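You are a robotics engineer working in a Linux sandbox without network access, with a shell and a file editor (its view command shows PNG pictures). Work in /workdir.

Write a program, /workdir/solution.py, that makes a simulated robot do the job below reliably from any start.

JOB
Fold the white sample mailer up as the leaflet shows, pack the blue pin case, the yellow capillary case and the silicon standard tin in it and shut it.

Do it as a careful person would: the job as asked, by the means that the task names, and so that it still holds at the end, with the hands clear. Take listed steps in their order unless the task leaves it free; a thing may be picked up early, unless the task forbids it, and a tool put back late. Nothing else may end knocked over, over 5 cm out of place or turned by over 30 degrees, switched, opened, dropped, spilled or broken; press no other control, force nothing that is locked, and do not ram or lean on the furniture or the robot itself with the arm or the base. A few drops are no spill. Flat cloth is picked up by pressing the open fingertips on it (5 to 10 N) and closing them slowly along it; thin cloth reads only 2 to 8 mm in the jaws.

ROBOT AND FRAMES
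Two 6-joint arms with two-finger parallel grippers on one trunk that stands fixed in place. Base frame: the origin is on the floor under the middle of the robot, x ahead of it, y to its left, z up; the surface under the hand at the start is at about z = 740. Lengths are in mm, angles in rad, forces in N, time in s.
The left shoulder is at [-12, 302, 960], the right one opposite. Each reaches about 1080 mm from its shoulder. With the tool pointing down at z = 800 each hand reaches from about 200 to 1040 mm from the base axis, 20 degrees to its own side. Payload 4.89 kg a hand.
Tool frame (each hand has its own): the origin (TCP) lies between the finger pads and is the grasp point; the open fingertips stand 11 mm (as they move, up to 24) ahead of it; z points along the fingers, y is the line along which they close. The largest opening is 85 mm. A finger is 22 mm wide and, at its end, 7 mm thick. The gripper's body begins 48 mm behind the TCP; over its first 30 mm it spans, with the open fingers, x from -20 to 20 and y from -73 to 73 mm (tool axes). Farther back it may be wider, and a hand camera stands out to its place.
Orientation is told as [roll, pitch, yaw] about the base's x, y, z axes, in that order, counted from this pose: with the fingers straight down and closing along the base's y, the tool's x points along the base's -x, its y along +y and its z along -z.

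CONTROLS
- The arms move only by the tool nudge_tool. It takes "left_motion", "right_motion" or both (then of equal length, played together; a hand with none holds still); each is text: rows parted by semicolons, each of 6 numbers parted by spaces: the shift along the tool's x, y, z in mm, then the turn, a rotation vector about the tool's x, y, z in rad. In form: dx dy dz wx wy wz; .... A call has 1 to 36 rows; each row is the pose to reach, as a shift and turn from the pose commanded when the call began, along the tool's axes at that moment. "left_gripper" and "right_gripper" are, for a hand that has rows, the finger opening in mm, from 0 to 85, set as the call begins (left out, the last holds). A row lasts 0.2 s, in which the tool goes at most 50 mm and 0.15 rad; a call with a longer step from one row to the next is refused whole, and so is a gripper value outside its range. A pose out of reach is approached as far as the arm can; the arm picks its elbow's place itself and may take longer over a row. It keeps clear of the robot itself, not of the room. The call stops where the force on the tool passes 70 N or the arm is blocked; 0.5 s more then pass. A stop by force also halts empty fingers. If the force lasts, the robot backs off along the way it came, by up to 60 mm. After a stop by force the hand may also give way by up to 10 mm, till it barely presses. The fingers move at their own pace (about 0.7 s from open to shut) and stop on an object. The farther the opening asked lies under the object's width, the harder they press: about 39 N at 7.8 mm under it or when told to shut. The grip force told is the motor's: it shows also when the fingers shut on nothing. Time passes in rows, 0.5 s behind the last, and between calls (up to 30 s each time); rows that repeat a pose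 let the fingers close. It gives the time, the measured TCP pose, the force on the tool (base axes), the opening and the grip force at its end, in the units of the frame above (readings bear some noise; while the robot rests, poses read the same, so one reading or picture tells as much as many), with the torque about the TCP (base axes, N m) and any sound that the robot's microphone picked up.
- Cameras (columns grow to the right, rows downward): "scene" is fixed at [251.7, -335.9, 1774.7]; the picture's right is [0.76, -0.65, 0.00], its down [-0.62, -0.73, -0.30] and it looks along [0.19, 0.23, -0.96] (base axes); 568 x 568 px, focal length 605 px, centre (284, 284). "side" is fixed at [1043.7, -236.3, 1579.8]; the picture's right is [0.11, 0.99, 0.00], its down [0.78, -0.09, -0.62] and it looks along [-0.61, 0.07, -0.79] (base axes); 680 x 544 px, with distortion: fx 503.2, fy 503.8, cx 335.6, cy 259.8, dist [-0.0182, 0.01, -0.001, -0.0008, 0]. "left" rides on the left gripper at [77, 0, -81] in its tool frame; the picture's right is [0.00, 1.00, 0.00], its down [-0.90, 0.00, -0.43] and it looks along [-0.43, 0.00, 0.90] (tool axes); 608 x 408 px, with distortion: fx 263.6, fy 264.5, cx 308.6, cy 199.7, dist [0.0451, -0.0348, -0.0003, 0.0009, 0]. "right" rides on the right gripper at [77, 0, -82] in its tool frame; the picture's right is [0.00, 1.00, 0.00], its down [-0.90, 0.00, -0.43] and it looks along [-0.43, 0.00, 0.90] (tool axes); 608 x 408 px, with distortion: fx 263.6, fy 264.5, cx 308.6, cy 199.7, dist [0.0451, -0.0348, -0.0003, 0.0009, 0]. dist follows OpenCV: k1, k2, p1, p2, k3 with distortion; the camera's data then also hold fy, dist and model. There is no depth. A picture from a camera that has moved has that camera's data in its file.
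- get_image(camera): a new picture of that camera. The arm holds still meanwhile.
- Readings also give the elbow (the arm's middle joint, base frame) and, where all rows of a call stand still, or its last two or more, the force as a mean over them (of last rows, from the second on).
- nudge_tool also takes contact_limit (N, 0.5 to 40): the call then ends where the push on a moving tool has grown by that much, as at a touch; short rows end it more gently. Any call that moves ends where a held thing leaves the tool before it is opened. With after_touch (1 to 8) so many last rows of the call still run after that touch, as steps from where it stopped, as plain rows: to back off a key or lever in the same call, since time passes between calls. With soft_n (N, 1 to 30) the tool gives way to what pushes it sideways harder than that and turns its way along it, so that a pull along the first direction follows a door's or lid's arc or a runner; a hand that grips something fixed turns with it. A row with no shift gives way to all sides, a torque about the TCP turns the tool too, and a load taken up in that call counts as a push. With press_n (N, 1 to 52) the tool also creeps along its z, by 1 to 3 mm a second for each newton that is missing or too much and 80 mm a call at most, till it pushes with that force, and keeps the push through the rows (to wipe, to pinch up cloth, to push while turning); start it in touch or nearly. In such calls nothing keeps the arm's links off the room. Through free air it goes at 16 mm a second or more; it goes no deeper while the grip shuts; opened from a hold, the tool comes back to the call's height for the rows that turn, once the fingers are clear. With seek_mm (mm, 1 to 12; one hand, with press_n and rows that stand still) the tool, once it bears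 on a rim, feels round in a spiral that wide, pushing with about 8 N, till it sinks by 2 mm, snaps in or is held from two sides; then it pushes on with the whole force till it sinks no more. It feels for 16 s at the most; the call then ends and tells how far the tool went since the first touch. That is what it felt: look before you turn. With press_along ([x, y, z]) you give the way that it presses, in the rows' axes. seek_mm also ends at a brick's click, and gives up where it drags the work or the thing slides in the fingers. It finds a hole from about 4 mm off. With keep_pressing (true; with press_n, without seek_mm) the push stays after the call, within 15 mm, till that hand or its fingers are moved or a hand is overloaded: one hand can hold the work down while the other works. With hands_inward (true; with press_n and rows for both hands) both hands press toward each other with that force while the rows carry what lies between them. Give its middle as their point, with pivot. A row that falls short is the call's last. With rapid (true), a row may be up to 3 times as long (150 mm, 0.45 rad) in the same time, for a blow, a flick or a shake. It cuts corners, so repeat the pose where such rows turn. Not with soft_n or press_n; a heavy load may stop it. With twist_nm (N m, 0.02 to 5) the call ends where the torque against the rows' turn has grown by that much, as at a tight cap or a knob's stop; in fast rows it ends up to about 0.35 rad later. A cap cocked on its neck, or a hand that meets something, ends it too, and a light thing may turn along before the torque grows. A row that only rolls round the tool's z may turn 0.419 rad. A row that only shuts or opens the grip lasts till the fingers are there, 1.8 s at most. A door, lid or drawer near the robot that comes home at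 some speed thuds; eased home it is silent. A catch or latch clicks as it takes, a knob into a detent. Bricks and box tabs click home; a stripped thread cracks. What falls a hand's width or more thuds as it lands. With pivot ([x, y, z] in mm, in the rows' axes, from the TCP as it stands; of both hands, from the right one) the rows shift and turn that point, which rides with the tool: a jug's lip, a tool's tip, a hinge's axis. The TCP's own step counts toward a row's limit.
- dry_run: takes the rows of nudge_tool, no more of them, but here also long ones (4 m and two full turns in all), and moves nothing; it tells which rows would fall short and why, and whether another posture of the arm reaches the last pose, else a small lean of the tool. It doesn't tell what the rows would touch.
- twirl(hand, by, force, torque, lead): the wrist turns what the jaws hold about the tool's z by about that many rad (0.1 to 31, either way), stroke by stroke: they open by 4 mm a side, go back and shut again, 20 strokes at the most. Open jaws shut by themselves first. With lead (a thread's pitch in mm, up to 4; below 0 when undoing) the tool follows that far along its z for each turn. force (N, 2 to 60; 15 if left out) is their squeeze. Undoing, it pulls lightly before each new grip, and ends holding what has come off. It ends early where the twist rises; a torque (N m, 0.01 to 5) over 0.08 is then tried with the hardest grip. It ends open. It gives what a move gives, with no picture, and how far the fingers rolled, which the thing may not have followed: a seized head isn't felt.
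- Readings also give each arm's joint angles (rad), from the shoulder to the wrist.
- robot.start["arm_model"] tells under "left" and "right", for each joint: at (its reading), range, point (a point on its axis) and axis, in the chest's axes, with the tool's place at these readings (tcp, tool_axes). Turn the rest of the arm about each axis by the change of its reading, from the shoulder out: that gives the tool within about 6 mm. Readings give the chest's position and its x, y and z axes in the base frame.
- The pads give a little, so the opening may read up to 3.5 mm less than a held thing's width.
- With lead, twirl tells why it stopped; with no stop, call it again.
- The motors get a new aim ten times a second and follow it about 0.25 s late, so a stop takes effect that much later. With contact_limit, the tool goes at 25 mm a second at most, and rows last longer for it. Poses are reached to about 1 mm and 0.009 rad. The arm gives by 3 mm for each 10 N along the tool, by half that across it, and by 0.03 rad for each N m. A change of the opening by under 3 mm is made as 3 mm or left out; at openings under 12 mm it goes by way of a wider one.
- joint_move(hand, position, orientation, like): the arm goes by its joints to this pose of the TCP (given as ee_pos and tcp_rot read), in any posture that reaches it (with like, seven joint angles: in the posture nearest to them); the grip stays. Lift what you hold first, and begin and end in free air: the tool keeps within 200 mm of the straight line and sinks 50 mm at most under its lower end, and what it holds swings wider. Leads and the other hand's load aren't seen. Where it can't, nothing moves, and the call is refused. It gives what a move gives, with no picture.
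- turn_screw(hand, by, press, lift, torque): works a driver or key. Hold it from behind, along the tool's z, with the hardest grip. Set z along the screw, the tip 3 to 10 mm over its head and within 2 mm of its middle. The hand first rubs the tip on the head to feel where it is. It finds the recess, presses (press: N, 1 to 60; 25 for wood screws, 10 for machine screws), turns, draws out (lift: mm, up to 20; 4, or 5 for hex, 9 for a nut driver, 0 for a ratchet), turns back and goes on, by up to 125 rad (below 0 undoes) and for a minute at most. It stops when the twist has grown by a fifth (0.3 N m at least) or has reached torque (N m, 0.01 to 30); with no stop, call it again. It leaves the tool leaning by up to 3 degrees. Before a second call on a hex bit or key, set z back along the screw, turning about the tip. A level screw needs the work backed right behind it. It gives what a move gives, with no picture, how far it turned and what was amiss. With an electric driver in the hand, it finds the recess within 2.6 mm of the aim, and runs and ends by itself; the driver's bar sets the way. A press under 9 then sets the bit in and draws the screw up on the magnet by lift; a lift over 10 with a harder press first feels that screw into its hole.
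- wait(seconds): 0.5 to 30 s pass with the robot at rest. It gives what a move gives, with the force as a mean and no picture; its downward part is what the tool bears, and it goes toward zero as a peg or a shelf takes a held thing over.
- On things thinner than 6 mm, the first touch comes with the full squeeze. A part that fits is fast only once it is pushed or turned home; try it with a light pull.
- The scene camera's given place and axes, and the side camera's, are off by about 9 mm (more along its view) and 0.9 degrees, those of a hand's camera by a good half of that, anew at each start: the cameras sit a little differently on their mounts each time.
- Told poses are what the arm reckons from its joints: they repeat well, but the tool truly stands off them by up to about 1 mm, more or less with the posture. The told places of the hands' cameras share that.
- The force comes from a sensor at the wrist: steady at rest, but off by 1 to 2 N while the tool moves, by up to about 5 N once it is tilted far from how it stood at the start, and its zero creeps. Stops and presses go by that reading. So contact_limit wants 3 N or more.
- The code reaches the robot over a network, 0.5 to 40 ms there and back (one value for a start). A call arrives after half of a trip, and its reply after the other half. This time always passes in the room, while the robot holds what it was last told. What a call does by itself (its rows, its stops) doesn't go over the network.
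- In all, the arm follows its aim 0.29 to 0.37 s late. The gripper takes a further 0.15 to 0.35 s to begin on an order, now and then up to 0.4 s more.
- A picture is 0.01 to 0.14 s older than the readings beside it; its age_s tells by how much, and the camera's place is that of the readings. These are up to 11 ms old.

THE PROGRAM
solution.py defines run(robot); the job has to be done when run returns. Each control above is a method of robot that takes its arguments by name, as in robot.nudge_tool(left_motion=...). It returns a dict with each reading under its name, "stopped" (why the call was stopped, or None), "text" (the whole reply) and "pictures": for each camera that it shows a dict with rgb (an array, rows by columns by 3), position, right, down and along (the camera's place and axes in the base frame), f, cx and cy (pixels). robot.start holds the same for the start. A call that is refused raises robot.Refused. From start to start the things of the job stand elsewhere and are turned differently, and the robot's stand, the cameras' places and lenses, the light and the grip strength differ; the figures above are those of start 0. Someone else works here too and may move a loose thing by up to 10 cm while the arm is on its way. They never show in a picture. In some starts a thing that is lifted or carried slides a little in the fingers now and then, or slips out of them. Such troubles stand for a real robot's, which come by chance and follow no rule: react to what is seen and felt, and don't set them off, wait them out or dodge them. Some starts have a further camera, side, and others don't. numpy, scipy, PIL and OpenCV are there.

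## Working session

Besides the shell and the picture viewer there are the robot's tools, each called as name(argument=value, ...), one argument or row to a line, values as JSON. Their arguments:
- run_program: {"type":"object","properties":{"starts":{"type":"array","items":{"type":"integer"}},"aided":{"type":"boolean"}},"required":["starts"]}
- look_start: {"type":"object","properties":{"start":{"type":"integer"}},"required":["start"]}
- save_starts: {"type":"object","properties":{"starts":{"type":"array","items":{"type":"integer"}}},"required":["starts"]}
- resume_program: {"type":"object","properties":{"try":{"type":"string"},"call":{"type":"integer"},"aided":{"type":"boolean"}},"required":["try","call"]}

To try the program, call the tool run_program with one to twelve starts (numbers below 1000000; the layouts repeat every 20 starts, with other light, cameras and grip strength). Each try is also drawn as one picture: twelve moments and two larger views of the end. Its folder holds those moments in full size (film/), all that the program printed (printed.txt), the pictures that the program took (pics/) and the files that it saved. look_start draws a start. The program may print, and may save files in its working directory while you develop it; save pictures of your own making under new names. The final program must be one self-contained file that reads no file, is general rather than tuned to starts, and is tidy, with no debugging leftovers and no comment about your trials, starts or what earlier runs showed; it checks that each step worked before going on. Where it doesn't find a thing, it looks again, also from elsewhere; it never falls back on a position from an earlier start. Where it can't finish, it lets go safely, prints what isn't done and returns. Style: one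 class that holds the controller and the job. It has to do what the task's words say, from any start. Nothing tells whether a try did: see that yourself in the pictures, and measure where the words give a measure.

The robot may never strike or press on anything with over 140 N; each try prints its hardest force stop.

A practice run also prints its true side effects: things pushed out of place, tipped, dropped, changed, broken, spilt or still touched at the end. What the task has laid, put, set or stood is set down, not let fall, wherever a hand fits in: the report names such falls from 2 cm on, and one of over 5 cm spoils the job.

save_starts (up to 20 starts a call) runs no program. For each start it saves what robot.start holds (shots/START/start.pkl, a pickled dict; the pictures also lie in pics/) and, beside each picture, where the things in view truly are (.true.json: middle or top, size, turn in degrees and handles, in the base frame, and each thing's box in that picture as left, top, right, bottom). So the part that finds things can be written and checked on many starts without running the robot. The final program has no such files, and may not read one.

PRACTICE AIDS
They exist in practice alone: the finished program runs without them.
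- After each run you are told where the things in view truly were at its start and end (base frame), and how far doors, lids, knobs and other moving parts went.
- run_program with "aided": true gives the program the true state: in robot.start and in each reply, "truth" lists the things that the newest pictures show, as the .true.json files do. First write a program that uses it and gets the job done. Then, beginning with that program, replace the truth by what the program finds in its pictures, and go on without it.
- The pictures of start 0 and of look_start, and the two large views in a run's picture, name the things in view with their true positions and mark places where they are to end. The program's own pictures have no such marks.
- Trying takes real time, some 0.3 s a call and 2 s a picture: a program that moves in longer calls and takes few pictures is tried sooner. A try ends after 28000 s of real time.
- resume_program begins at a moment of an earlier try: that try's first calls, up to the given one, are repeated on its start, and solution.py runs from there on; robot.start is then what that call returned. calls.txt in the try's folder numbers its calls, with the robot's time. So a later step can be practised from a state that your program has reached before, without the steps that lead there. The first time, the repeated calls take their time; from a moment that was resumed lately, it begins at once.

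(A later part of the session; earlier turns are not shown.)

run_program(
  starts=[400,403,408,411,415,416,418,419,424,425,442,452],
  aided=false,
)

```text
start 400: the program ran to its end; ended at 997 s after 394 calls; force stops 0; side effects: none; picture: runs/072_start400/film.png
truly, at the start (base frame, mm): white sample mailer middle [463.0, -155.0, 741.0], turned -122.0 degrees; blue pin case middle [404.0, -446.0, 756.0], turned 47.0 degrees; white sample mailer inside top [466.0, -157.0, 743.0], turned -122.0 degrees; yellow capillary case middle [462.0, -501.0, 756.0], turned 47.0 degrees; silicon standard tin middle [561.0, 222.0, 756.0], turned -110.0 degrees; lint-free cloth middle [667.0, -698.0, 851.0], its own corners [[762.0, -762.0, 851.0], [731.0, -608.0, 852.0], [576.0, -636.0, 853.0], [607.0, -790.0, 851.0]], 100% lying open; dispatch board middle [436.0, -477.0, 744.0], turned 47.0 degrees; white sample mailer left inner wall middle [568.0, 11.0, 741.0], turned to -0.0 degrees (shut 90.0, open 0.0); white sample mailer left wall top middle [548.0, -20.0, 741.0], turned to -0.0 degrees (shut 90.0, open 0.0); white sample mailer left outer wall middle [528.0, -51.0, 741.0], turned to -0.0 degrees (shut 90.0, open 0.0); white sample mailer left front ear middle [449.0, -19.0, 741.0], turned to -0.0 degrees (shut 90.0, open 0.0); white sample mailer right lid wing middle [551.0, -332.0, 741.0], turned to 0.0 degrees (shut 90.0, open 0.0); white sample mailer left back ear middle [591.0, -109.0, 741.0], turned to 0.0 degrees (shut 90.0, open 0.0); standards board middle [551.0, 226.0, 744.0], turned -110.0 degrees; white sample mailer right back ear middle [476.0, -291.0, 741.0], turned to 0.0 degrees (shut 90.0, open 0.0); white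 sample mailer front wall middle [391.0, -109.0, 741.0], turned to 0.0 degrees (shut 90.0, open 0.0)
truly, at the end (base frame, mm): white sample mailer middle [416.0, -23.0, 741.0], turned -86.0 degrees; blue pin case middle [420.0, -19.0, 751.0], turned -178.0 degrees; white sample mailer inside top [420.0, -23.0, 743.0], turned -86.0 degrees; yellow capillary case middle [395.0, -22.0, 767.0], turned -88.0 degrees; silicon standard tin middle [440.0, -22.0, 767.0], turned -106.0 degrees; white sample mailer left wall top middle [411.0, 62.0, 809.0], turned to 93.1 degrees (shut 90.0, open 0.0); white sample mailer right wall top middle [422.0, -108.0, 809.0], turned to 92.2 degrees (shut 90.0, open 0.0); white sample mailer left lid wing middle [412.0, 52.0, 785.0], turned to 94.0 degrees (shut 90.0, open 0.0); white sample mailer right lid wing middle [422.0, -98.0, 785.0], turned to 95.5 degrees (shut 90.0, open 0.0); white sample mailer left outer wall middle [411.0, 65.0, 776.0], turned to 89.6 degrees (shut 90.0, open 0.0); white sample mailer right outer wall middle [422.0, -111.0, 776.0], turned to 89.6 degrees (shut 90.0, open 0.0); white sample mailer right front ear middle [393.0, -110.0, 774.0], turned to 89.5 degrees (shut 90.0, open 0.0); white sample mailer left front ear middle [382.0, 60.0, 774.0], turned to 89.4 degrees (shut 90.0, open 0.0); white sample mailer left inner wall middle [411.0, 58.0, 776.0], turned to 86.3 degrees (shut 90.0, open 0.0); white sample mailer right inner wall middle [421.0, -104.0, 776.0], turned to 87.1 degrees (shut 90.0, open 0.0); white sample mailer left back ear middle [439.0, 64.0, 774.0], turned to 89.5 degrees (shut 90.0, open 0.0)
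truly, parts that move: white sample mailer left inner wall turns from 90 (shut) to 0 (open) degrees: -0 at the start, -0 to 109.4 on the way, 86.3 at the end; white sample mailer left wall top turns from 90 (shut) to 0 (open) degrees: -0 at the start, -0.5 to 100.3 on the way, 93.1 at the end; white sample mailer left outer wall turns from 90 (shut) to 0 (open) degrees: -0 at the start, -0.1 to 90.4 on the way, 89.6 at the end; white sample mailer left front ear turns from 90 (shut) to 0 (open) degrees: -0 at the start, -20.4 to 159.8 on the way, 89.4 at the end; white sample mailer right lid wing turns from 90 (shut) to 0 (open) degrees: 0 at the start, -1.5 to 170.8 on the way, 95.5 at the end; white sample mailer left back ear turns from 90 (shut) to 0 (open) degrees: 0 at the start, -10.4 to 154.2 on the way, 89.5 at the end; white sample mailer right back ear turns from 90 (shut) to 0 (open) degrees: 0 at the start, -10.4 to 153.1 on the way, 89.4 at the end; white sample mailer front wall turns from 90 (shut) to 0 (open) degrees: 0 at the start, 0 to 143.9 on the way, 89.3 at the end
Trying again: stopped in row 7 (right hand): the held thing left the tool; the commanded pose is now the measured one.
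The mailer is folded, packed and shut.

start 403: the program ran to its end; ended at 916 s after 374 calls; force stops 0; side effects: none; picture: runs/072_start403/film.png
truly, at the start (base frame, mm): white sample mailer middle [375.0, -70.0, 741.0], turned -89.0 degrees; blue pin case middle [504.0, -357.0, 756.0], turned 71.0 degrees; white sample mailer inside top [379.0, -70.0, 743.0], turned -89.0 degrees; yellow capillary case middle [580.0, -383.0, 756.0], turned 71.0 degrees; silicon standard tin middle [472.0, 236.0, 756.0], turned 180.0 degrees; blue lab t-shirt middle [777.0, 288.0, 788.0], its own corners (two of the hem, then the upper outer ends) [[769.0, 382.0, 748.0], [797.0, 278.0, 746.0], [648.0, 368.0, 756.0], [837.0, 358.0, 745.0]], the middle of its top edge [745.0, 177.0, 748.0], 12% lying open; laundry basket middle [755.0, 280.0, 785.0], turned 180.0 degrees; white sample mailer left lid wing middle [542.0, 35.0, 741.0], turned to 0.0 degrees (shut 90.0, open 0.0); standards board middle [472.0, 246.0, 744.0], turned 180.0 degrees; lint-free cloth middle [616.0, -648.0, 851.0], its own corners [[711.0, -712.0, 851.0], [681.0, -558.0, 852.0], [526.0, -586.0, 853.0], [557.0, -740.0, 851.0]], 100% lying open; mailer leaflet middle [766.0, -88.0, 873.0], turned -89.0 degrees; white sample mailer left back ear middle [457.0, 39.0, 741.0], turned to 0.0 degrees (shut 90.0, open 0.0); white sample mailer tuck flap middle [625.0, -66.0, 741.0], turned to -0.0 degrees (shut 90.0, open 0.0); sponge middle [810.0, -650.0, 866.0]; white sample mailer lid middle [545.0, -67.0, 741.0], turned to -0.0 degrees (shut 90.0, open 0.0); dispatch board middle [547.0, -372.0, 744.0], turned 71.0 degrees
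truly, at the end (base frame, mm): white sample mailer middle [437.0, -42.0, 741.0], turned -87.0 degrees; blue pin case middle [442.0, -40.0, 751.0], turned -177.0 degrees; white sample mailer inside top [441.0, -42.0, 743.0], turned -87.0 degrees; yellow capillary case middle [415.0, -44.0, 767.0], turned 94.0 degrees; silicon standard tin middle [460.0, -41.0, 767.0], turned -176.0 degrees; white sample mailer right wall top middle [442.0, -127.0, 809.0], turned to 92.3 degrees (shut 90.0, open 0.0); white sample mailer left wall top middle [432.0, 43.0, 809.0], turned to 93.0 degrees (shut 90.0, open 0.0); white sample mailer right outer wall middle [442.0, -131.0, 776.0], turned to 89.6 degrees (shut 90.0, open 0.0); white sample mailer right lid wing middle [443.0, -116.0, 784.0], turned to 97.8 degrees (shut 90.0, open 0.0); white sample mailer left lid wing middle [434.0, 33.0, 784.0], turned to 92.9 degrees (shut 90.0, open 0.0); white sample mailer right front ear middle [413.0, -129.0, 774.0], turned to 89.5 degrees (shut 90.0, open 0.0); white sample mailer left outer wall middle [432.0, 46.0, 776.0], turned to 89.6 degrees (shut 90.0, open 0.0); white sample mailer right inner wall middle [442.0, -124.0, 776.0], turned to 87.1 degrees (shut 90.0, open 0.0); white sample mailer left front ear middle [403.0, 41.0, 774.0], turned to 89.4 degrees (shut 90.0, open 0.0); white sample mailer left inner wall middle [432.0, 39.0, 776.0], turned to 86.4 degrees (shut 90.0, open 0.0); white sample mailer left back ear middle [460.0, 44.0, 774.0], turned to 89.5 degrees (shut 90.0, open 0.0)
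truly, parts that move: white sample mailer left lid wing turns from 90 (shut) to 0 (open) degrees: 0 at the start, -0.2 to 167 on the way, 92.9 at the end; white sample mailer left back ear turns from 90 (shut) to 0 (open) degrees: 0 at the start, -11.2 to 152.1 on the way, 89.5 at the end; white sample mailer tuck flap turns from 90 (shut) to 0 (open) degrees: -0 at the start, -4.3 to 111.1 on the way, 89.4 at the end; white sample mailer lid turns from 90 (shut) to 0 (open) degrees: -0 at the start, -49.1 to 90.2 on the way, 90.2 at the end; white sample mailer right wall top turns from 90 (shut) to 0 (open) degrees: -0 at the start, -0 to 98.3 on the way, 92.3 at the end; white sample mailer right inner wall turns from 90 (shut) to 0 (open) degrees: -0 at the start, -0 to 109.5 on the way, 87.1 at the end; white sample mailer right outer wall turns from 90 (shut) to 0 (open) degrees: -0 at the start, -0 to 90.4 on the way, 89.6 at the end; white sample mailer right back ear turns from 90 (shut) to 0 (open) degrees: 0 at the start, -11.2 to 152.9 on the way, 89.4 at the end
The mailer is folded, packed and shut.

start 408: the program ran to its end; ended at 949 s after 376 calls; force stops 0; side effects: none; picture: runs/072_start408/film.png
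truly, at the start (base frame, mm): white sample mailer middle [379.0, -34.0, 741.0], turned -97.0 degrees; blue pin case middle [431.0, -334.0, 756.0], turned -65.0 degrees; white sample mailer inside top [383.0, -34.0, 743.0], turned -97.0 degrees; yellow capillary case middle [359.0, -368.0, 756.0], turned -65.0 degrees; silicon standard tin middle [500.0, 330.0, 756.0], turned -121.0 degrees; lint-free cloth middle [616.0, -598.0, 851.0], its own corners [[711.0, -662.0, 851.0], [681.0, -508.0, 852.0], [526.0, -536.0, 853.0], [557.0, -690.0, 851.0]], 100% lying open; white sample mailer left lid wing middle [559.0, 46.0, 741.0], turned to 0.0 degrees (shut 90.0, open 0.0); dispatch board middle [390.0, -353.0, 744.0], turned -65.0 degrees; white sample mailer left back ear middle [476.0, 62.0, 741.0], turned to 0.0 degrees (shut 90.0, open 0.0); white sample mailer left inner wall middle [404.0, 161.0, 741.0], turned to -0.0 degrees (shut 90.0, open 0.0); white sample mailer left wall top middle [399.0, 125.0, 741.0], turned to -0.0 degrees (shut 90.0, open 0.0); white sample mailer left outer wall middle [395.0, 88.0, 741.0], turned to -0.0 degrees (shut 90.0, open 0.0); mailer leaflet middle [771.0, -28.0, 873.0], turned -91.0 degrees; white sample mailer lid middle [547.0, -56.0, 741.0], turned to -0.0 degrees (shut 90.0, open 0.0); white sample mailer back wall middle [464.0, -45.0, 741.0], turned to -0.0 degrees (shut 90.0, open 0.0); sponge middle [810.0, -600.0, 866.0]
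truly, at the end (base frame, mm): white sample mailer middle [438.0, 11.0, 741.0], turned -89.0 degrees; blue pin case middle [443.0, 12.0, 751.0], turned 0.0 degrees; white sample mailer inside top [442.0, 11.0, 743.0], turned -89.0 degrees; yellow capillary case middle [417.0, 11.0, 767.0], turned -89.0 degrees; silicon standard tin middle [461.0, 12.0, 767.0], turned -122.0 degrees; white sample mailer left wall top middle [437.0, 96.0, 809.0], turned to 93.0 degrees (shut 90.0, open 0.0); white sample mailer right wall top middle [439.0, -74.0, 809.0], turned to 92.1 degrees (shut 90.0, open 0.0); white sample mailer left outer wall middle [437.0, 100.0, 776.0], turned to 89.6 degrees (shut 90.0, open 0.0); white sample mailer left lid wing middle [439.0, 86.0, 783.0], turned to 94.7 degrees (shut 90.0, open 0.0); white sample mailer right outer wall middle [439.0, -77.0, 776.0], turned to 89.6 degrees (shut 90.0, open 0.0); white sample mailer right lid wing middle [440.0, -64.0, 783.0], turned to 94.9 degrees (shut 90.0, open 0.0); white sample mailer right front ear middle [409.0, -74.0, 774.0], turned to 89.5 degrees (shut 90.0, open 0.0); white sample mailer left front ear middle [408.0, 96.0, 774.0], turned to 89.4 degrees (shut 90.0, open 0.0); white sample mailer left inner wall middle [437.0, 93.0, 776.0], turned to 86.4 degrees (shut 90.0, open 0.0); white sample mailer right inner wall middle [439.0, -70.0, 776.0], turned to 87.3 degrees (shut 90.0, open 0.0); white sample mailer left back ear middle [465.0, 97.0, 774.0], turned to 89.5 degrees (shut 90.0, open 0.0)
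truly, parts that move: white sample mailer left lid wing turns from 90 (shut) to 0 (open) degrees: 0 at the start, -1.4 to 169.7 on the way, 94.7 at the end; white sample mailer left back ear turns from 90 (shut) to 0 (open) degrees: 0 at the start, -11.6 to 155.2 on the way, 89.5 at the end; white sample mailer left inner wall turns from 90 (shut) to 0 (open) degrees: -0 at the start, -0 to 109.4 on the way, 86.4 at the end; white sample mailer left wall top turns from 90 (shut) to 0 (open) degrees: -0 at the start, -0.4 to 100.3 on the way, 93 at the end; white sample mailer left outer wall turns from 90 (shut) to 0 (open) degrees: -0 at the start, -0.1 to 90.4 on the way, 89.6 at the end; white sample mailer lid turns from 90 (shut) to 0 (open) degrees: -0 at the start, -49 to 90.6 on the way, 90.6 at the end; white sample mailer back wall turns from 90 (shut) to 0 (open) degrees: -0 at the start, -0 to 141.8 on the way, 91 at the end; white sample mailer right inner wall turns from 90 (shut) to 0 (open) degrees: -0 at the start, -0 to 109.4 on the way, 87.3 at the end
The mailer is folded, packed and shut.

start 411: the program ran to its end; ended at 975 s after 393 calls; force stops 0; side effects: none; picture: runs/072_start411/film.png
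truly, at the start (base frame, mm): white sample mailer middle [372.0, 21.0, 741.0], turned -86.0 degrees; blue pin case middle [336.0, -324.0, 756.0], turned 82.0 degrees; white sample mailer inside top [376.0, 21.0, 743.0], turned -86.0 degrees; yellow capillary case middle [415.0, -335.0, 756.0], turned 82.0 degrees; silicon standard tin middle [487.0, 356.0, 756.0], turned 18.0 degrees; white sample mailer left lid wing middle [533.0, 136.0, 741.0], turned to 0.0 degrees (shut 90.0, open 0.0); standards board middle [490.0, 346.0, 744.0], turned 18.0 degrees; white sample mailer left back ear middle [448.0, 135.0, 741.0], turned to 0.0 degrees (shut 90.0, open 0.0); white sample mailer tuck flap middle [621.0, 41.0, 741.0], turned to -0.0 degrees (shut 90.0, open 0.0); white sample mailer lid middle [541.0, 34.0, 741.0], turned to -0.0 degrees (shut 90.0, open 0.0); laundry basket middle [755.0, 380.0, 785.0], turned 180.0 degrees; blue lab t-shirt middle [777.0, 388.0, 788.0], its own corners (two of the hem, then the upper outer ends) [[769.0, 482.0, 748.0], [797.0, 378.0, 746.0], [648.0, 468.0, 756.0], [837.0, 458.0, 745.0]], the middle of its top edge [745.0, 277.0, 748.0], 12% lying open; white sample mailer left inner wall middle [357.0, 217.0, 741.0], turned to -0.0 degrees (shut 90.0, open 0.0); white sample mailer left wall top middle [360.0, 180.0, 741.0], turned to -0.0 degrees (shut 90.0, open 0.0); mailer leaflet middle [773.0, -106.0, 873.0], turned -90.0 degrees; white sample mailer back wall middle [458.0, 28.0, 741.0], turned to -0.0 degrees (shut 90.0, open 0.0)
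truly, at the end (base frame, mm): white sample mailer middle [435.0, -3.0, 741.0], turned -88.0 degrees; blue pin case middle [438.0, -3.0, 751.0], turned -178.0 degrees; white sample mailer inside top [439.0, -3.0, 743.0], turned -88.0 degrees; yellow capillary case middle [412.0, -2.0, 767.0], turned 92.0 degrees; silicon standard tin middle [458.0, -3.0, 767.0], turned 19.0 degrees; white sample mailer right wall top middle [438.0, -88.0, 809.0], turned to 93.6 degrees (shut 90.0, open 0.0); white sample mailer left wall top middle [432.0, 82.0, 809.0], turned to 93.0 degrees (shut 90.0, open 0.0); white sample mailer right outer wall middle [439.0, -92.0, 776.0], turned to 89.6 degrees (shut 90.0, open 0.0); white sample mailer right lid wing middle [440.0, -78.0, 783.0], turned to 95.7 degrees (shut 90.0, open 0.0); white sample mailer left outer wall middle [432.0, 85.0, 776.0], turned to 89.6 degrees (shut 90.0, open 0.0); white sample mailer left lid wing middle [434.0, 72.0, 783.0], turned to 95.2 degrees (shut 90.0, open 0.0); white sample mailer right front ear middle [409.0, -89.0, 774.0], turned to 89.5 degrees (shut 90.0, open 0.0); white sample mailer left front ear middle [403.0, 81.0, 774.0], turned to 89.4 degrees (shut 90.0, open 0.0); white sample mailer right inner wall middle [438.0, -84.0, 776.0], turned to 85.8 degrees (shut 90.0, open 0.0); white sample mailer left inner wall middle [433.0, 78.0, 776.0], turned to 86.4 degrees (shut 90.0, open 0.0); white sample mailer left back ear middle [461.0, 83.0, 774.0], turned to 89.5 degrees (shut 90.0, open 0.0)
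truly, parts that move: white sample mailer left lid wing turns from 90 (shut) to 0 (open) degrees: 0 at the start, 0 to 170.6 on the way, 95.2 at the end; white sample mailer left back ear turns from 90 (shut) to 0 (open) degrees: 0 at the start, -10.5 to 152.9 on the way, 89.5 at the end; white sample mailer tuck flap turns from 90 (shut) to 0 (open) degrees: -0 at the start, -4.4 to 113.8 on the way, 89 at the end; white sample mailer lid turns from 90 (shut) to 0 (open) degrees: -0 at the start, -48.6 to 90.7 on the way, 90.7 at the end; white sample mailer left inner wall turns from 90 (shut) to 0 (open) degrees: -0 at the start, -0 to 109.4 on the way, 86.4 at the end; white sample mailer left wall top turns from 90 (shut) to 0 (open) degrees: -0 at the start, -0.4 to 100.1 on the way, 93 at the end; white sample mailer back wall turns from 90 (shut) to 0 (open) degrees: -0 at the start, -0 to 141.2 on the way, 91.1 at the end; white sample mailer right inner wall turns from 90 (shut) to 0 (open) degrees: -0 at the start, -0 to 109.4 on the way, 85.8 at the end
Trying again: the front wall's edge slipped off the fingertip.
The mailer is folded, packed and shut.

start 415: the program ran to its end; ended at 937 s after 378 calls; force stops 0; side effects: none; picture: runs/072_start415/film.png
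truly, at the start (base frame, mm): white sample mailer middle [376.0, 8.0, 741.0], turned -58.0 degrees; blue pin case middle [597.0, -270.0, 756.0], turned -81.0 degrees; white sample mailer inside top [379.0, 11.0, 743.0], turned -58.0 degrees; yellow capillary case middle [518.0, -283.0, 756.0], turned -81.0 degrees; silicon standard tin middle [418.0, 382.0, 756.0], turned 109.0 degrees; white sample mailer tuck flap middle [588.0, 140.0, 741.0], turned to -0.0 degrees (shut 90.0, open 0.0); white sample mailer left lid wing middle [466.0, 184.0, 741.0], turned to 0.0 degrees (shut 90.0, open 0.0); white sample mailer lid middle [520.0, 98.0, 741.0], turned to -0.0 degrees (shut 90.0, open 0.0); dispatch board middle [553.0, -277.0, 744.0], turned -81.0 degrees; white sample mailer left back ear middle [390.0, 144.0, 741.0], turned to 0.0 degrees (shut 90.0, open 0.0); lint-free cloth middle [616.0, -548.0, 851.0], its own corners [[711.0, -612.0, 851.0], [681.0, -458.0, 852.0], [526.0, -486.0, 853.0], [557.0, -640.0, 851.0]], 100% lying open; white sample mailer back wall middle [449.0, 54.0, 741.0], turned to -0.0 degrees (shut 90.0, open 0.0); standards board middle [428.0, 385.0, 744.0], turned 109.0 degrees; white sample mailer right lid wing middle [573.0, 11.0, 741.0], turned to 0.0 degrees (shut 90.0, open 0.0); laundry basket middle [755.0, 380.0, 785.0], turned 180.0 degrees; blue lab t-shirt middle [777.0, 388.0, 788.0], its own corners (two of the hem, then the upper outer ends) [[769.0, 482.0, 748.0], [797.0, 378.0, 746.0], [648.0, 468.0, 756.0], [837.0, 458.0, 745.0]], the middle of its top edge [745.0, 277.0, 748.0], 12% lying open
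truly, at the end (base frame, mm): white sample mailer middle [432.0, 12.0, 741.0], turned -91.0 degrees; blue pin case middle [434.0, 11.0, 751.0], turned -1.0 degrees; white sample mailer inside top [436.0, 12.0, 743.0], turned -91.0 degrees; yellow capillary case middle [409.0, 12.0, 767.0], turned -91.0 degrees; silicon standard tin middle [456.0, 12.0, 767.0], turned 108.0 degrees; white sample mailer left wall top middle [433.0, 97.0, 809.0], turned to 93.0 degrees (shut 90.0, open 0.0); white sample mailer right wall top middle [431.0, -73.0, 809.0], turned to 92.1 degrees (shut 90.0, open 0.0); white sample mailer left lid wing middle [434.0, 87.0, 784.0], turned to 94.7 degrees (shut 90.0, open 0.0); white sample mailer right lid wing middle [432.0, -63.0, 784.0], turned to 94.7 degrees (shut 90.0, open 0.0); white sample mailer left outer wall middle [433.0, 101.0, 776.0], turned to 89.6 degrees (shut 90.0, open 0.0); white sample mailer right outer wall middle [431.0, -76.0, 776.0], turned to 89.6 degrees (shut 90.0, open 0.0); white sample mailer left front ear middle [404.0, 98.0, 774.0], turned to 89.4 degrees (shut 90.0, open 0.0); white sample mailer right front ear middle [402.0, -73.0, 774.0], turned to 89.5 degrees (shut 90.0, open 0.0); white sample mailer left inner wall middle [433.0, 94.0, 776.0], turned to 86.3 degrees (shut 90.0, open 0.0); white sample mailer right inner wall middle [431.0, -69.0, 776.0], turned to 87.3 degrees (shut 90.0, open 0.0); white sample mailer right back ear middle [459.0, -73.0, 774.0], turned to 89.5 degrees (shut 90.0, open 0.0)
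truly, parts that move: white sample mailer tuck flap turns from 90 (shut) to 0 (open) degrees: -0 at the start, -4.3 to 113.1 on the way, 90 at the end; white sample mailer left lid wing turns from 90 (shut) to 0 (open) degrees: 0 at the start, 0 to 169.9 on the way, 94.7 at the end; white sample mailer lid turns from 90 (shut) to 0 (open) degrees: -0 at the start, -49 to 89.6 on the way, 89.6 at the end; white sample mailer left back ear turns from 90 (shut) to 0 (open) degrees: 0 at the start, -16.9 to 154 on the way, 89.5 at the end; white sample mailer back wall turns from 90 (shut) to 0 (open) degrees: -0 at the start, -0 to 143.9 on the way, 91 at the end; white sample mailer right lid wing turns from 90 (shut) to 0 (open) degrees: 0 at the start, -1.7 to 169.8 on the way, 94.7 at the end; white sample mailer right inner wall turns from 90 (shut) to 0 (open) degrees: -0 at the start, -0 to 109.4 on the way, 87.3 at the end; white sample mailer right front ear turns from 90 (shut) to 0 (open) degrees: -0 at the start, -18.1 to 157.7 on the way, 89.5 at the end
The mailer is folded, packed and shut.

start 416: the program ran to its end; ended at 936 s after 374 calls; force stops 0; side effects: none; picture: runs/072_start416/film.png
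truly, at the start (base frame, mm): white sample mailer middle [403.0, 65.0, 741.0], turned -72.0 degrees; blue pin case middle [416.0, -244.0, 756.0], turned 11.0 degrees; white sample mailer inside top [407.0, 67.0, 743.0], turned -72.0 degrees; yellow capillary case middle [431.0, -322.0, 756.0], turned 11.0 degrees; silicon standard tin middle [504.0, 306.0, 756.0], turned -80.0 degrees; blue lab t-shirt middle [777.0, 389.0, 788.0], its own corners (two of the hem, then the upper outer ends) [[769.0, 483.0, 748.0], [796.0, 378.0, 746.0], [648.0, 468.0, 756.0], [837.0, 458.0, 745.0]], the middle of its top edge [745.0, 278.0, 748.0], 12% lying open; laundry basket middle [755.0, 380.0, 785.0], turned -180.0 degrees; lint-free cloth middle [617.0, -548.0, 851.0], its own corners [[712.0, -612.0, 851.0], [681.0, -458.0, 852.0], [526.0, -486.0, 853.0], [557.0, -640.0, 851.0]], 100% lying open; sponge middle [810.0, -550.0, 866.0]; white sample mailer tuck flap middle [641.0, 141.0, 741.0], turned to -0.0 degrees (shut 90.0, open 0.0); white sample mailer left lid wing middle [533.0, 214.0, 741.0], turned to 0.0 degrees (shut 90.0, open 0.0); white sample mailer lid middle [565.0, 117.0, 741.0], turned to -0.0 degrees (shut 90.0, open 0.0); standards board middle [494.0, 304.0, 744.0], turned -80.0 degrees; mailer leaflet middle [765.0, -25.0, 873.0], turned -100.0 degrees; sponge middle [920.0, -550.0, 866.0]; white sample mailer left back ear middle [450.0, 194.0, 741.0], turned to 0.0 degrees (shut 90.0, open 0.0)
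truly, at the end (base frame, mm): white sample mailer middle [428.0, 37.0, 741.0], turned -77.0 degrees; blue pin case middle [430.0, 36.0, 751.0], turned 13.0 degrees; white sample mailer inside top [432.0, 38.0, 743.0], turned -77.0 degrees; yellow capillary case middle [406.0, 32.0, 767.0], turned -77.0 degrees; silicon standard tin middle [450.0, 42.0, 767.0], turned -67.0 degrees; white sample mailer left wall top middle [409.0, 120.0, 809.0], turned to 93.0 degrees (shut 90.0, open 0.0); white sample mailer right wall top middle [446.0, -46.0, 809.0], turned to 93.5 degrees (shut 90.0, open 0.0); white sample mailer left lid wing middle [412.0, 110.0, 785.0], turned to 95.0 degrees (shut 90.0, open 0.0); white sample mailer left outer wall middle [408.0, 123.0, 776.0], turned to 89.6 degrees (shut 90.0, open 0.0); white sample mailer right front ear middle [418.0, -53.0, 774.0], turned to 89.5 degrees (shut 90.0, open 0.0); white sample mailer right lid wing middle [444.0, -36.0, 785.0], turned to 96.2 degrees (shut 90.0, open 0.0); white sample mailer left back ear middle [437.0, 126.0, 774.0], turned to 89.5 degrees (shut 90.0, open 0.0); white sample mailer left inner wall middle [410.0, 116.0, 776.0], turned to 86.4 degrees (shut 90.0, open 0.0); white sample mailer right outer wall middle [447.0, -50.0, 776.0], turned to 89.6 degrees (shut 90.0, open 0.0); white sample mailer left front ear middle [381.0, 113.0, 774.0], turned to 89.4 degrees (shut 90.0, open 0.0); white sample mailer right inner wall middle [445.0, -43.0, 776.0], turned to 85.9 degrees (shut 90.0, open 0.0)
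truly, parts that move: white sample mailer tuck flap turns from 90 (shut) to 0 (open) degrees: -0 at the start, -4.4 to 109.9 on the way, 91.5 at the end; white sample mailer left lid wing turns from 90 (shut) to 0 (open) degrees: 0 at the start, 0 to 169.9 on the way, 95 at the end; white sample mailer lid turns from 90 (shut) to 0 (open) degrees: -0 at the start, -49.2 to 88.1 on the way, 88.1 at the end; white sample mailer left back ear turns from 90 (shut) to 0 (open) degrees: 0 at the start, -10.8 to 153.7 on the way, 89.5 at the end; white sample mailer left wall top turns from 90 (shut) to 0 (open) degrees: -0 at the start, -0.4 to 100.3 on the way, 93 at the end; white sample mailer left outer wall turns from 90 (shut) to 0 (open) degrees: -0 at the start, -0.1 to 90.4 on the way, 89.6 at the end; white sample mailer left inner wall turns from 90 (shut) to 0 (open) degrees: -0 at the start, -0 to 109.4 on the way, 86.4 at the end; white sample mailer right inner wall turns from 90 (shut) to 0 (open) degrees: -0 at the start, -0 to 109.4 on the way, 85.9 at the end
The mailer is folded, packed and shut.

start 418: the program ran to its end; ended at 1002 s after 375 calls; force stops 0; side effects: none; picture: runs/072_start418/film.png
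truly, at the start (base frame, mm): white sample mailer middle [441.0, -66.0, 741.0], turned -119.0 degrees; blue pin case middle [422.0, -461.0, 756.0], turned 35.0 degrees; white sample mailer inside top [444.0, -67.0, 743.0], turned -119.0 degrees; yellow capillary case middle [468.0, -526.0, 756.0], turned 35.0 degrees; silicon standard tin middle [528.0, 245.0, 756.0], turned 108.0 degrees; white sample mailer left back ear middle [566.0, -12.0, 741.0], turned to 0.0 degrees (shut 90.0, open 0.0); white sample mailer left outer wall middle [500.0, 42.0, 741.0], turned to -0.0 degrees (shut 90.0, open 0.0); white sample mailer left lid wing middle [638.0, -57.0, 741.0], turned to 0.0 degrees (shut 90.0, open 0.0); white sample mailer left wall top middle [518.0, 75.0, 741.0], turned to -0.0 degrees (shut 90.0, open 0.0); white sample mailer back wall middle [516.0, -107.0, 741.0], turned to -0.0 degrees (shut 90.0, open 0.0); white sample mailer left inner wall middle [535.0, 107.0, 741.0], turned to -0.0 degrees (shut 90.0, open 0.0); dispatch board middle [448.0, -498.0, 744.0], turned 35.0 degrees; white sample mailer lid middle [589.0, -147.0, 741.0], turned to -0.0 degrees (shut 90.0, open 0.0); white sample mailer left front ear middle [419.0, 69.0, 741.0], turned to -0.0 degrees (shut 90.0, open 0.0); mailer leaflet middle [814.0, -147.0, 873.0], turned -100.0 degrees; white sample mailer front wall middle [366.0, -25.0, 741.0], turned to 0.0 degrees (shut 90.0, open 0.0)
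truly, at the end (base frame, mm): white sample mailer middle [417.0, -34.0, 741.0], turned -88.0 degrees; blue pin case middle [420.0, -34.0, 751.0], turned 2.0 degrees; white sample mailer inside top [421.0, -34.0, 743.0], turned -88.0 degrees; yellow capillary case middle [395.0, -34.0, 767.0], turned -88.0 degrees; silicon standard tin middle [441.0, -32.0, 767.0], turned 110.0 degrees; white sample mailer right wall top middle [420.0, -119.0, 809.0], turned to 93.6 degrees (shut 90.0, open 0.0); white sample mailer left wall top middle [413.0, 51.0, 809.0], turned to 93.1 degrees (shut 90.0, open 0.0); white sample mailer right lid wing middle [421.0, -108.0, 784.0], turned to 96.4 degrees (shut 90.0, open 0.0); white sample mailer right outer wall middle [420.0, -122.0, 776.0], turned to 89.6 degrees (shut 90.0, open 0.0); white sample mailer right front ear middle [391.0, -120.0, 774.0], turned to 89.5 degrees (shut 90.0, open 0.0); white sample mailer left lid wing middle [415.0, 42.0, 784.0], turned to 93.2 degrees (shut 90.0, open 0.0); white sample mailer left outer wall middle [413.0, 54.0, 776.0], turned to 89.6 degrees (shut 90.0, open 0.0); white sample mailer right inner wall middle [420.0, -115.0, 776.0], turned to 85.8 degrees (shut 90.0, open 0.0); white sample mailer left front ear middle [384.0, 50.0, 774.0], turned to 89.4 degrees (shut 90.0, open 0.0); white sample mailer left inner wall middle [414.0, 47.0, 776.0], turned to 86.3 degrees (shut 90.0, open 0.0); white sample mailer right back ear middle [448.0, -118.0, 774.0], turned to 89.5 degrees (shut 90.0, open 0.0)
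truly, parts that move: white sample mailer left back ear turns from 90 (shut) to 0 (open) degrees: 0 at the start, -18.7 to 152.9 on the way, 89.5 at the end; white sample mailer left outer wall turns from 90 (shut) to 0 (open) degrees: -0 at the start, -0.1 to 90.4 on the way, 89.6 at the end; white sample mailer left lid wing turns from 90 (shut) to 0 (open) degrees: 0 at the start, 0 to 166.6 on the way, 93.2 at the end; white sample mailer left wall top turns from 90 (shut) to 0 (open) degrees: -0 at the start, -0.4 to 100.1 on the way, 93.1 at the end; white sample mailer back wall turns from 90 (shut) to 0 (open) degrees: -0 at the start, -0 to 144.6 on the way, 91.1 at the end; white sample mailer left inner wall turns from 90 (shut) to 0 (open) degrees: -0 at the start, -0 to 109.5 on the way, 86.3 at the end; white sample mailer lid turns from 90 (shut) to 0 (open) degrees: -0 at the start, -48.3 to 89.7 on the way, 89.7 at the end; white sample mailer left front ear turns from 90 (shut) to 0 (open) degrees: -0 at the start, -18.8 to 159.6 on the way, 89.4 at the end
The mailer is folded, packed and shut.

start 419: the program ran to its end; ended at 946 s after 374 calls; force stops 0; side effects: none; picture: runs/072_start419/film.png
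truly, at the start (base frame, mm): white sample mailer middle [366.0, 82.0, 741.0], turned -117.0 degrees; blue pin case middle [350.0, -300.0, 756.0], turned 143.0 degrees; white sample mailer inside top [369.0, 80.0, 743.0], turned -117.0 degrees; yellow capillary case middle [399.0, -236.0, 756.0], turned 143.0 degrees; silicon standard tin middle [508.0, 352.0, 756.0], turned 157.0 degrees; blue lab t-shirt middle [777.0, 438.0, 788.0], its own corners (two of the hem, then the upper outer ends) [[769.0, 532.0, 748.0], [797.0, 428.0, 746.0], [648.0, 518.0, 756.0], [837.0, 508.0, 745.0]], the middle of its top edge [745.0, 327.0, 748.0], 12% lying open; laundry basket middle [755.0, 430.0, 785.0], turned 180.0 degrees; lint-free cloth middle [616.0, -498.0, 851.0], its own corners [[711.0, -562.0, 851.0], [681.0, -408.0, 852.0], [526.0, -436.0, 853.0], [557.0, -590.0, 851.0]], 100% lying open; standards board middle [512.0, 362.0, 744.0], turned 157.0 degrees; sponge middle [810.0, -500.0, 866.0]; white sample mailer left inner wall middle [453.0, 257.0, 741.0], turned to -0.0 degrees (shut 90.0, open 0.0); mailer leaflet middle [774.0, 71.0, 873.0], turned -87.0 degrees; sponge middle [920.0, -500.0, 866.0]; white sample mailer left wall top middle [437.0, 225.0, 741.0], turned to -0.0 degrees (shut 90.0, open 0.0); white sample mailer tuck flap middle [589.0, -30.0, 741.0], turned to -0.0 degrees (shut 90.0, open 0.0); white sample mailer left back ear middle [489.0, 141.0, 741.0], turned to 0.0 degrees (shut 90.0, open 0.0)
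truly, at the end (base frame, mm): white sample mailer middle [459.0, 58.0, 741.0], turned -90.0 degrees; blue pin case middle [460.0, 59.0, 751.0], turned -180.0 degrees; white sample mailer inside top [463.0, 58.0, 743.0], turned -90.0 degrees; yellow capillary case middle [435.0, 58.0, 767.0], turned 90.0 degrees; silicon standard tin middle [481.0, 59.0, 767.0], turned 157.0 degrees; white sample mailer right wall top middle [459.0, -27.0, 809.0], turned to 92.0 degrees (shut 90.0, open 0.0); white sample mailer left wall top middle [458.0, 144.0, 809.0], turned to 93.1 degrees (shut 90.0, open 0.0); white sample mailer right lid wing middle [461.0, -17.0, 784.0], turned to 94.6 degrees (shut 90.0, open 0.0); white sample mailer left lid wing middle [459.0, 133.0, 784.0], turned to 95.8 degrees (shut 90.0, open 0.0); white sample mailer right outer wall middle [459.0, -30.0, 776.0], turned to 89.6 degrees (shut 90.0, open 0.0); white sample mailer left outer wall middle [458.0, 147.0, 776.0], turned to 89.6 degrees (shut 90.0, open 0.0); white sample mailer right front ear middle [430.0, -27.0, 774.0], turned to 89.5 degrees (shut 90.0, open 0.0); white sample mailer left front ear middle [429.0, 143.0, 774.0], turned to 89.5 degrees (shut 90.0, open 0.0); white sample mailer right inner wall middle [459.0, -23.0, 776.0], turned to 87.4 degrees (shut 90.0, open 0.0); white sample mailer left inner wall middle [458.0, 140.0, 776.0], turned to 86.3 degrees (shut 90.0, open 0.0); white sample mailer left back ear middle [486.0, 144.0, 774.0], turned to 89.5 degrees (shut 90.0, open 0.0)
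truly, parts that move: white sample mailer left inner wall turns from 90 (shut) to 0 (open) degrees: -0 at the start, -0 to 109.4 on the way, 86.3 at the end; white sample mailer left wall top turns from 90 (shut) to 0 (open) degrees: -0 at the start, -0.4 to 100.2 on the way, 93.1 at the end; white sample mailer tuck flap turns from 90 (shut) to 0 (open) degrees: -0 at the start, -4.2 to 108.2 on the way, 89.7 at the end; white sample mailer left back ear turns from 90 (shut) to 0 (open) degrees: 0 at the start, -22 to 152.5 on the way, 89.5 at the end; white sample mailer left outer wall turns from 90 (shut) to 0 (open) degrees: -0 at the start, -0 to 90.4 on the way, 89.6 at the end; white sample mailer left front ear turns from 90 (shut) to 0 (open) degrees: -0 at the start, -13.5 to 161 on the way, 89.5 at the end; white sample mailer right lid wing turns from 90 (shut) to 0 (open) degrees: 0 at the start, -1.5 to 169.7 on the way, 94.6 at the end; white sample mailer front wall turns from 90 (shut) to 0 (open) degrees: 0 at the start, 0 to 141.5 on the way, 89.2 at the end
The mailer is folded, packed and shut.

start 424: the program ran to its end; ended at 923 s after 374 calls; force stops 0; side effects: none; picture: runs/072_start424/film.png
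truly, at the start (base frame, mm): white sample mailer middle [388.0, 11.0, 741.0], turned -98.0 degrees; blue pin case middle [342.0, -365.0, 756.0], turned 118.0 degrees; white sample mailer inside top [392.0, 11.0, 743.0], turned -98.0 degrees; yellow capillary case middle [412.0, -327.0, 756.0], turned 118.0 degrees; silicon standard tin middle [465.0, 297.0, 756.0], turned -7.0 degrees; dispatch board middle [381.0, -344.0, 744.0], turned 118.0 degrees; white sample mailer right lid wing middle [541.0, -114.0, 741.0], turned to 0.0 degrees (shut 90.0, open 0.0); white sample mailer right back ear middle [456.0, -107.0, 741.0], turned to 0.0 degrees (shut 90.0, open 0.0); white sample mailer right inner wall middle [360.0, -183.0, 741.0], turned to -0.0 degrees (shut 90.0, open 0.0); lint-free cloth middle [617.0, -598.0, 851.0], its own corners [[712.0, -662.0, 851.0], [681.0, -508.0, 852.0], [526.0, -536.0, 853.0], [557.0, -690.0, 851.0]], 100% lying open; mailer leaflet middle [756.0, -84.0, 873.0], turned -97.0 degrees; white sample mailer right wall top middle [366.0, -147.0, 741.0], turned to -0.0 degrees (shut 90.0, open 0.0); white sample mailer left back ear middle [487.0, 106.0, 741.0], turned to 0.0 degrees (shut 90.0, open 0.0); white sample mailer left lid wing middle [570.0, 88.0, 741.0], turned to 0.0 degrees (shut 90.0, open 0.0); standards board middle [464.0, 287.0, 744.0], turned -7.0 degrees; white sample mailer left inner wall middle [416.0, 205.0, 741.0], turned to -0.0 degrees (shut 90.0, open 0.0)
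truly, at the end (base frame, mm): white sample mailer middle [414.0, -8.0, 741.0], turned -88.0 degrees; blue pin case middle [418.0, -7.0, 751.0], turned -178.0 degrees; white sample mailer inside top [418.0, -8.0, 743.0], turned -88.0 degrees; yellow capillary case middle [391.0, -10.0, 767.0], turned 91.0 degrees; silicon standard tin middle [437.0, -7.0, 767.0], turned -5.0 degrees; white sample mailer right wall top middle [416.0, -93.0, 809.0], turned to 93.5 degrees (shut 90.0, open 0.0); white sample mailer left wall top middle [411.0, 77.0, 809.0], turned to 93.0 degrees (shut 90.0, open 0.0); white sample mailer right outer wall middle [416.0, -97.0, 776.0], turned to 89.6 degrees (shut 90.0, open 0.0); white sample mailer right lid wing middle [417.0, -82.0, 784.0], turned to 97.9 degrees (shut 90.0, open 0.0); white sample mailer left lid wing middle [413.0, 67.0, 783.0], turned to 94.4 degrees (shut 90.0, open 0.0); white sample mailer left outer wall middle [411.0, 80.0, 776.0], turned to 89.6 degrees (shut 90.0, open 0.0); white sample mailer right front ear middle [387.0, -94.0, 774.0], turned to 89.5 degrees (shut 90.0, open 0.0); white sample mailer left front ear middle [382.0, 76.0, 774.0], turned to 89.4 degrees (shut 90.0, open 0.0); white sample mailer right inner wall middle [416.0, -90.0, 776.0], turned to 85.9 degrees (shut 90.0, open 0.0); white sample mailer left inner wall middle [411.0, 73.0, 776.0], turned to 86.4 degrees (shut 90.0, open 0.0); white sample mailer left back ear middle [439.0, 78.0, 774.0], turned to 89.5 degrees (shut 90.0, open 0.0)
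truly, parts that move: white sample mailer right lid wing turns from 90 (shut) to 0 (open) degrees: 0 at the start, -1 to 171.8 on the way, 97.9 at the end; white sample mailer right back ear turns from 90 (shut) to 0 (open) degrees: 0 at the start, -12.9 to 153 on the way, 89.5 at the end; white sample mailer right inner wall turns from 90 (shut) to 0 (open) degrees: -0 at the start, -0 to 109.5 on the way, 85.9 at the end; white sample mailer right wall top turns from 90 (shut) to 0 (open) degrees: -0 at the start, -0 to 97.5 on the way, 93.5 at the end; white sample mailer left back ear turns from 90 (shut) to 0 (open) degrees: 0 at the start, -12.9 to 151.5 on the way, 89.5 at the end; white sample mailer left lid wing turns from 90 (shut) to 0 (open) degrees: 0 at the start, 0 to 168.7 on the way, 94.4 at the end; white sample mailer left inner wall turns from 90 (shut) to 0 (open) degrees: -0 at the start, -0 to 109.5 on the way, 86.4 at the end; white sample mailer left wall top turns from 90 (shut) to 0 (open) degrees: -0 at the start, -0.4 to 100.2 on the way, 93 at the end
The mailer is folded, packed and shut.

start 425: the program ran to its end; ended at 944 s after 375 calls; force stops 0; side effects: none; picture: runs/072_start425/film.png
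truly, at the start (base frame, mm): white sample mailer middle [476.0, -92.0, 741.0], turned -90.0 degrees; blue pin case middle [529.0, -408.0, 756.0], turned -79.0 degrees; white sample mailer inside top [480.0, -92.0, 743.0], turned -90.0 degrees; yellow capillary case middle [451.0, -424.0, 756.0], turned -79.0 degrees; silicon standard tin middle [550.0, 295.0, 756.0], turned -22.0 degrees; white sample mailer left inner wall middle [474.0, 104.0, 741.0], turned to -0.0 degrees (shut 90.0, open 0.0); white sample mailer left wall top middle [475.0, 68.0, 741.0], turned to -0.0 degrees (shut 90.0, open 0.0); white sample mailer left back ear middle [559.0, 16.0, 741.0], turned to 0.0 degrees (shut 90.0, open 0.0); white sample mailer left outer wall middle [475.0, 31.0, 741.0], turned to -0.0 degrees (shut 90.0, open 0.0); white sample mailer left lid wing middle [644.0, 11.0, 741.0], turned to 0.0 degrees (shut 90.0, open 0.0); standards board middle [546.0, 286.0, 744.0], turned -22.0 degrees; white sample mailer left front ear middle [391.0, 15.0, 741.0], turned to -0.0 degrees (shut 90.0, open 0.0); lint-free cloth middle [716.0, -648.0, 851.0], its own corners [[811.0, -712.0, 851.0], [781.0, -558.0, 852.0], [626.0, -586.0, 853.0], [657.0, -740.0, 851.0]], 100% lying open; white sample mailer back wall middle [561.0, -91.0, 741.0], turned to -0.0 degrees (shut 90.0, open 0.0); dispatch board middle [485.0, -417.0, 744.0], turned -79.0 degrees; white sample mailer lid middle [645.0, -91.0, 741.0], turned to -0.0 degrees (shut 90.0, open 0.0)
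truly, at the end (base frame, mm): white sample mailer middle [435.0, 0.0, 741.0], turned -88.0 degrees; blue pin case middle [438.0, 1.0, 751.0], turned 1.0 degrees; white sample mailer inside top [439.0, 0.0, 743.0], turned -88.0 degrees; yellow capillary case middle [412.0, 0.0, 767.0], turned -89.0 degrees; silicon standard tin middle [459.0, 1.0, 767.0], turned -21.0 degrees; white sample mailer left wall top middle [432.0, 85.0, 809.0], turned to 93.0 degrees (shut 90.0, open 0.0); white sample mailer right wall top middle [438.0, -85.0, 809.0], turned to 92.6 degrees (shut 90.0, open 0.0); white sample mailer left lid wing middle [434.0, 75.0, 783.0], turned to 94.7 degrees (shut 90.0, open 0.0); white sample mailer left outer wall middle [432.0, 89.0, 776.0], turned to 89.6 degrees (shut 90.0, open 0.0); white sample mailer right outer wall middle [438.0, -88.0, 776.0], turned to 89.6 degrees (shut 90.0, open 0.0); white sample mailer right lid wing middle [439.0, -73.0, 783.0], turned to 97.3 degrees (shut 90.0, open 0.0); white sample mailer right front ear middle [408.0, -86.0, 774.0], turned to 89.5 degrees (shut 90.0, open 0.0); white sample mailer left front ear middle [403.0, 84.0, 774.0], turned to 89.4 degrees (shut 90.0, open 0.0); white sample mailer left inner wall middle [432.0, 82.0, 776.0], turned to 86.4 degrees (shut 90.0, open 0.0); white sample mailer right inner wall middle [437.0, -81.0, 776.0], turned to 86.8 degrees (shut 90.0, open 0.0); white sample mailer left back ear middle [461.0, 86.0, 774.0], turned to 89.5 degrees (shut 90.0, open 0.0)
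truly, parts that move: white sample mailer left inner wall turns from 90 (shut) to 0 (open) degrees: -0 at the start, -0 to 109.5 on the way, 86.4 at the end; white sample mailer left wall top turns from 90 (shut) to 0 (open) degrees: -0 at the start, -0.4 to 100.3 on the way, 93 at the end; white sample mailer left back ear turns from 90 (shut) to 0 (open) degrees: 0 at the start, -11.1 to 151.8 on the way, 89.5 at the end; white sample mailer left outer wall turns from 90 (shut) to 0 (open) degrees: -0 at the start, -0.1 to 90.4 on the way, 89.6 at the end; white sample mailer left lid wing turns from 90 (shut) to 0 (open) degrees: 0 at the start, 0 to 169.8 on the way, 94.7 at the end; white sample mailer left front ear turns from 90 (shut) to 0 (open) degrees: -0 at the start, -18.1 to 159.9 on the way, 89.4 at the end; white sample mailer back wall turns from 90 (shut) to 0 (open) degrees: -0 at the start, -0 to 141.6 on the way, 91 at the end; white sample mailer lid turns from 90 (shut) to 0 (open) degrees: -0 at the start, -48.7 to 90.6 on the way, 90.6 at the end
The mailer is folded, packed and shut.

start 442: the program ran to its end; ended at 1010 s after 400 calls; force stops 0; side effects: none; picture: runs/072_start442/film.png
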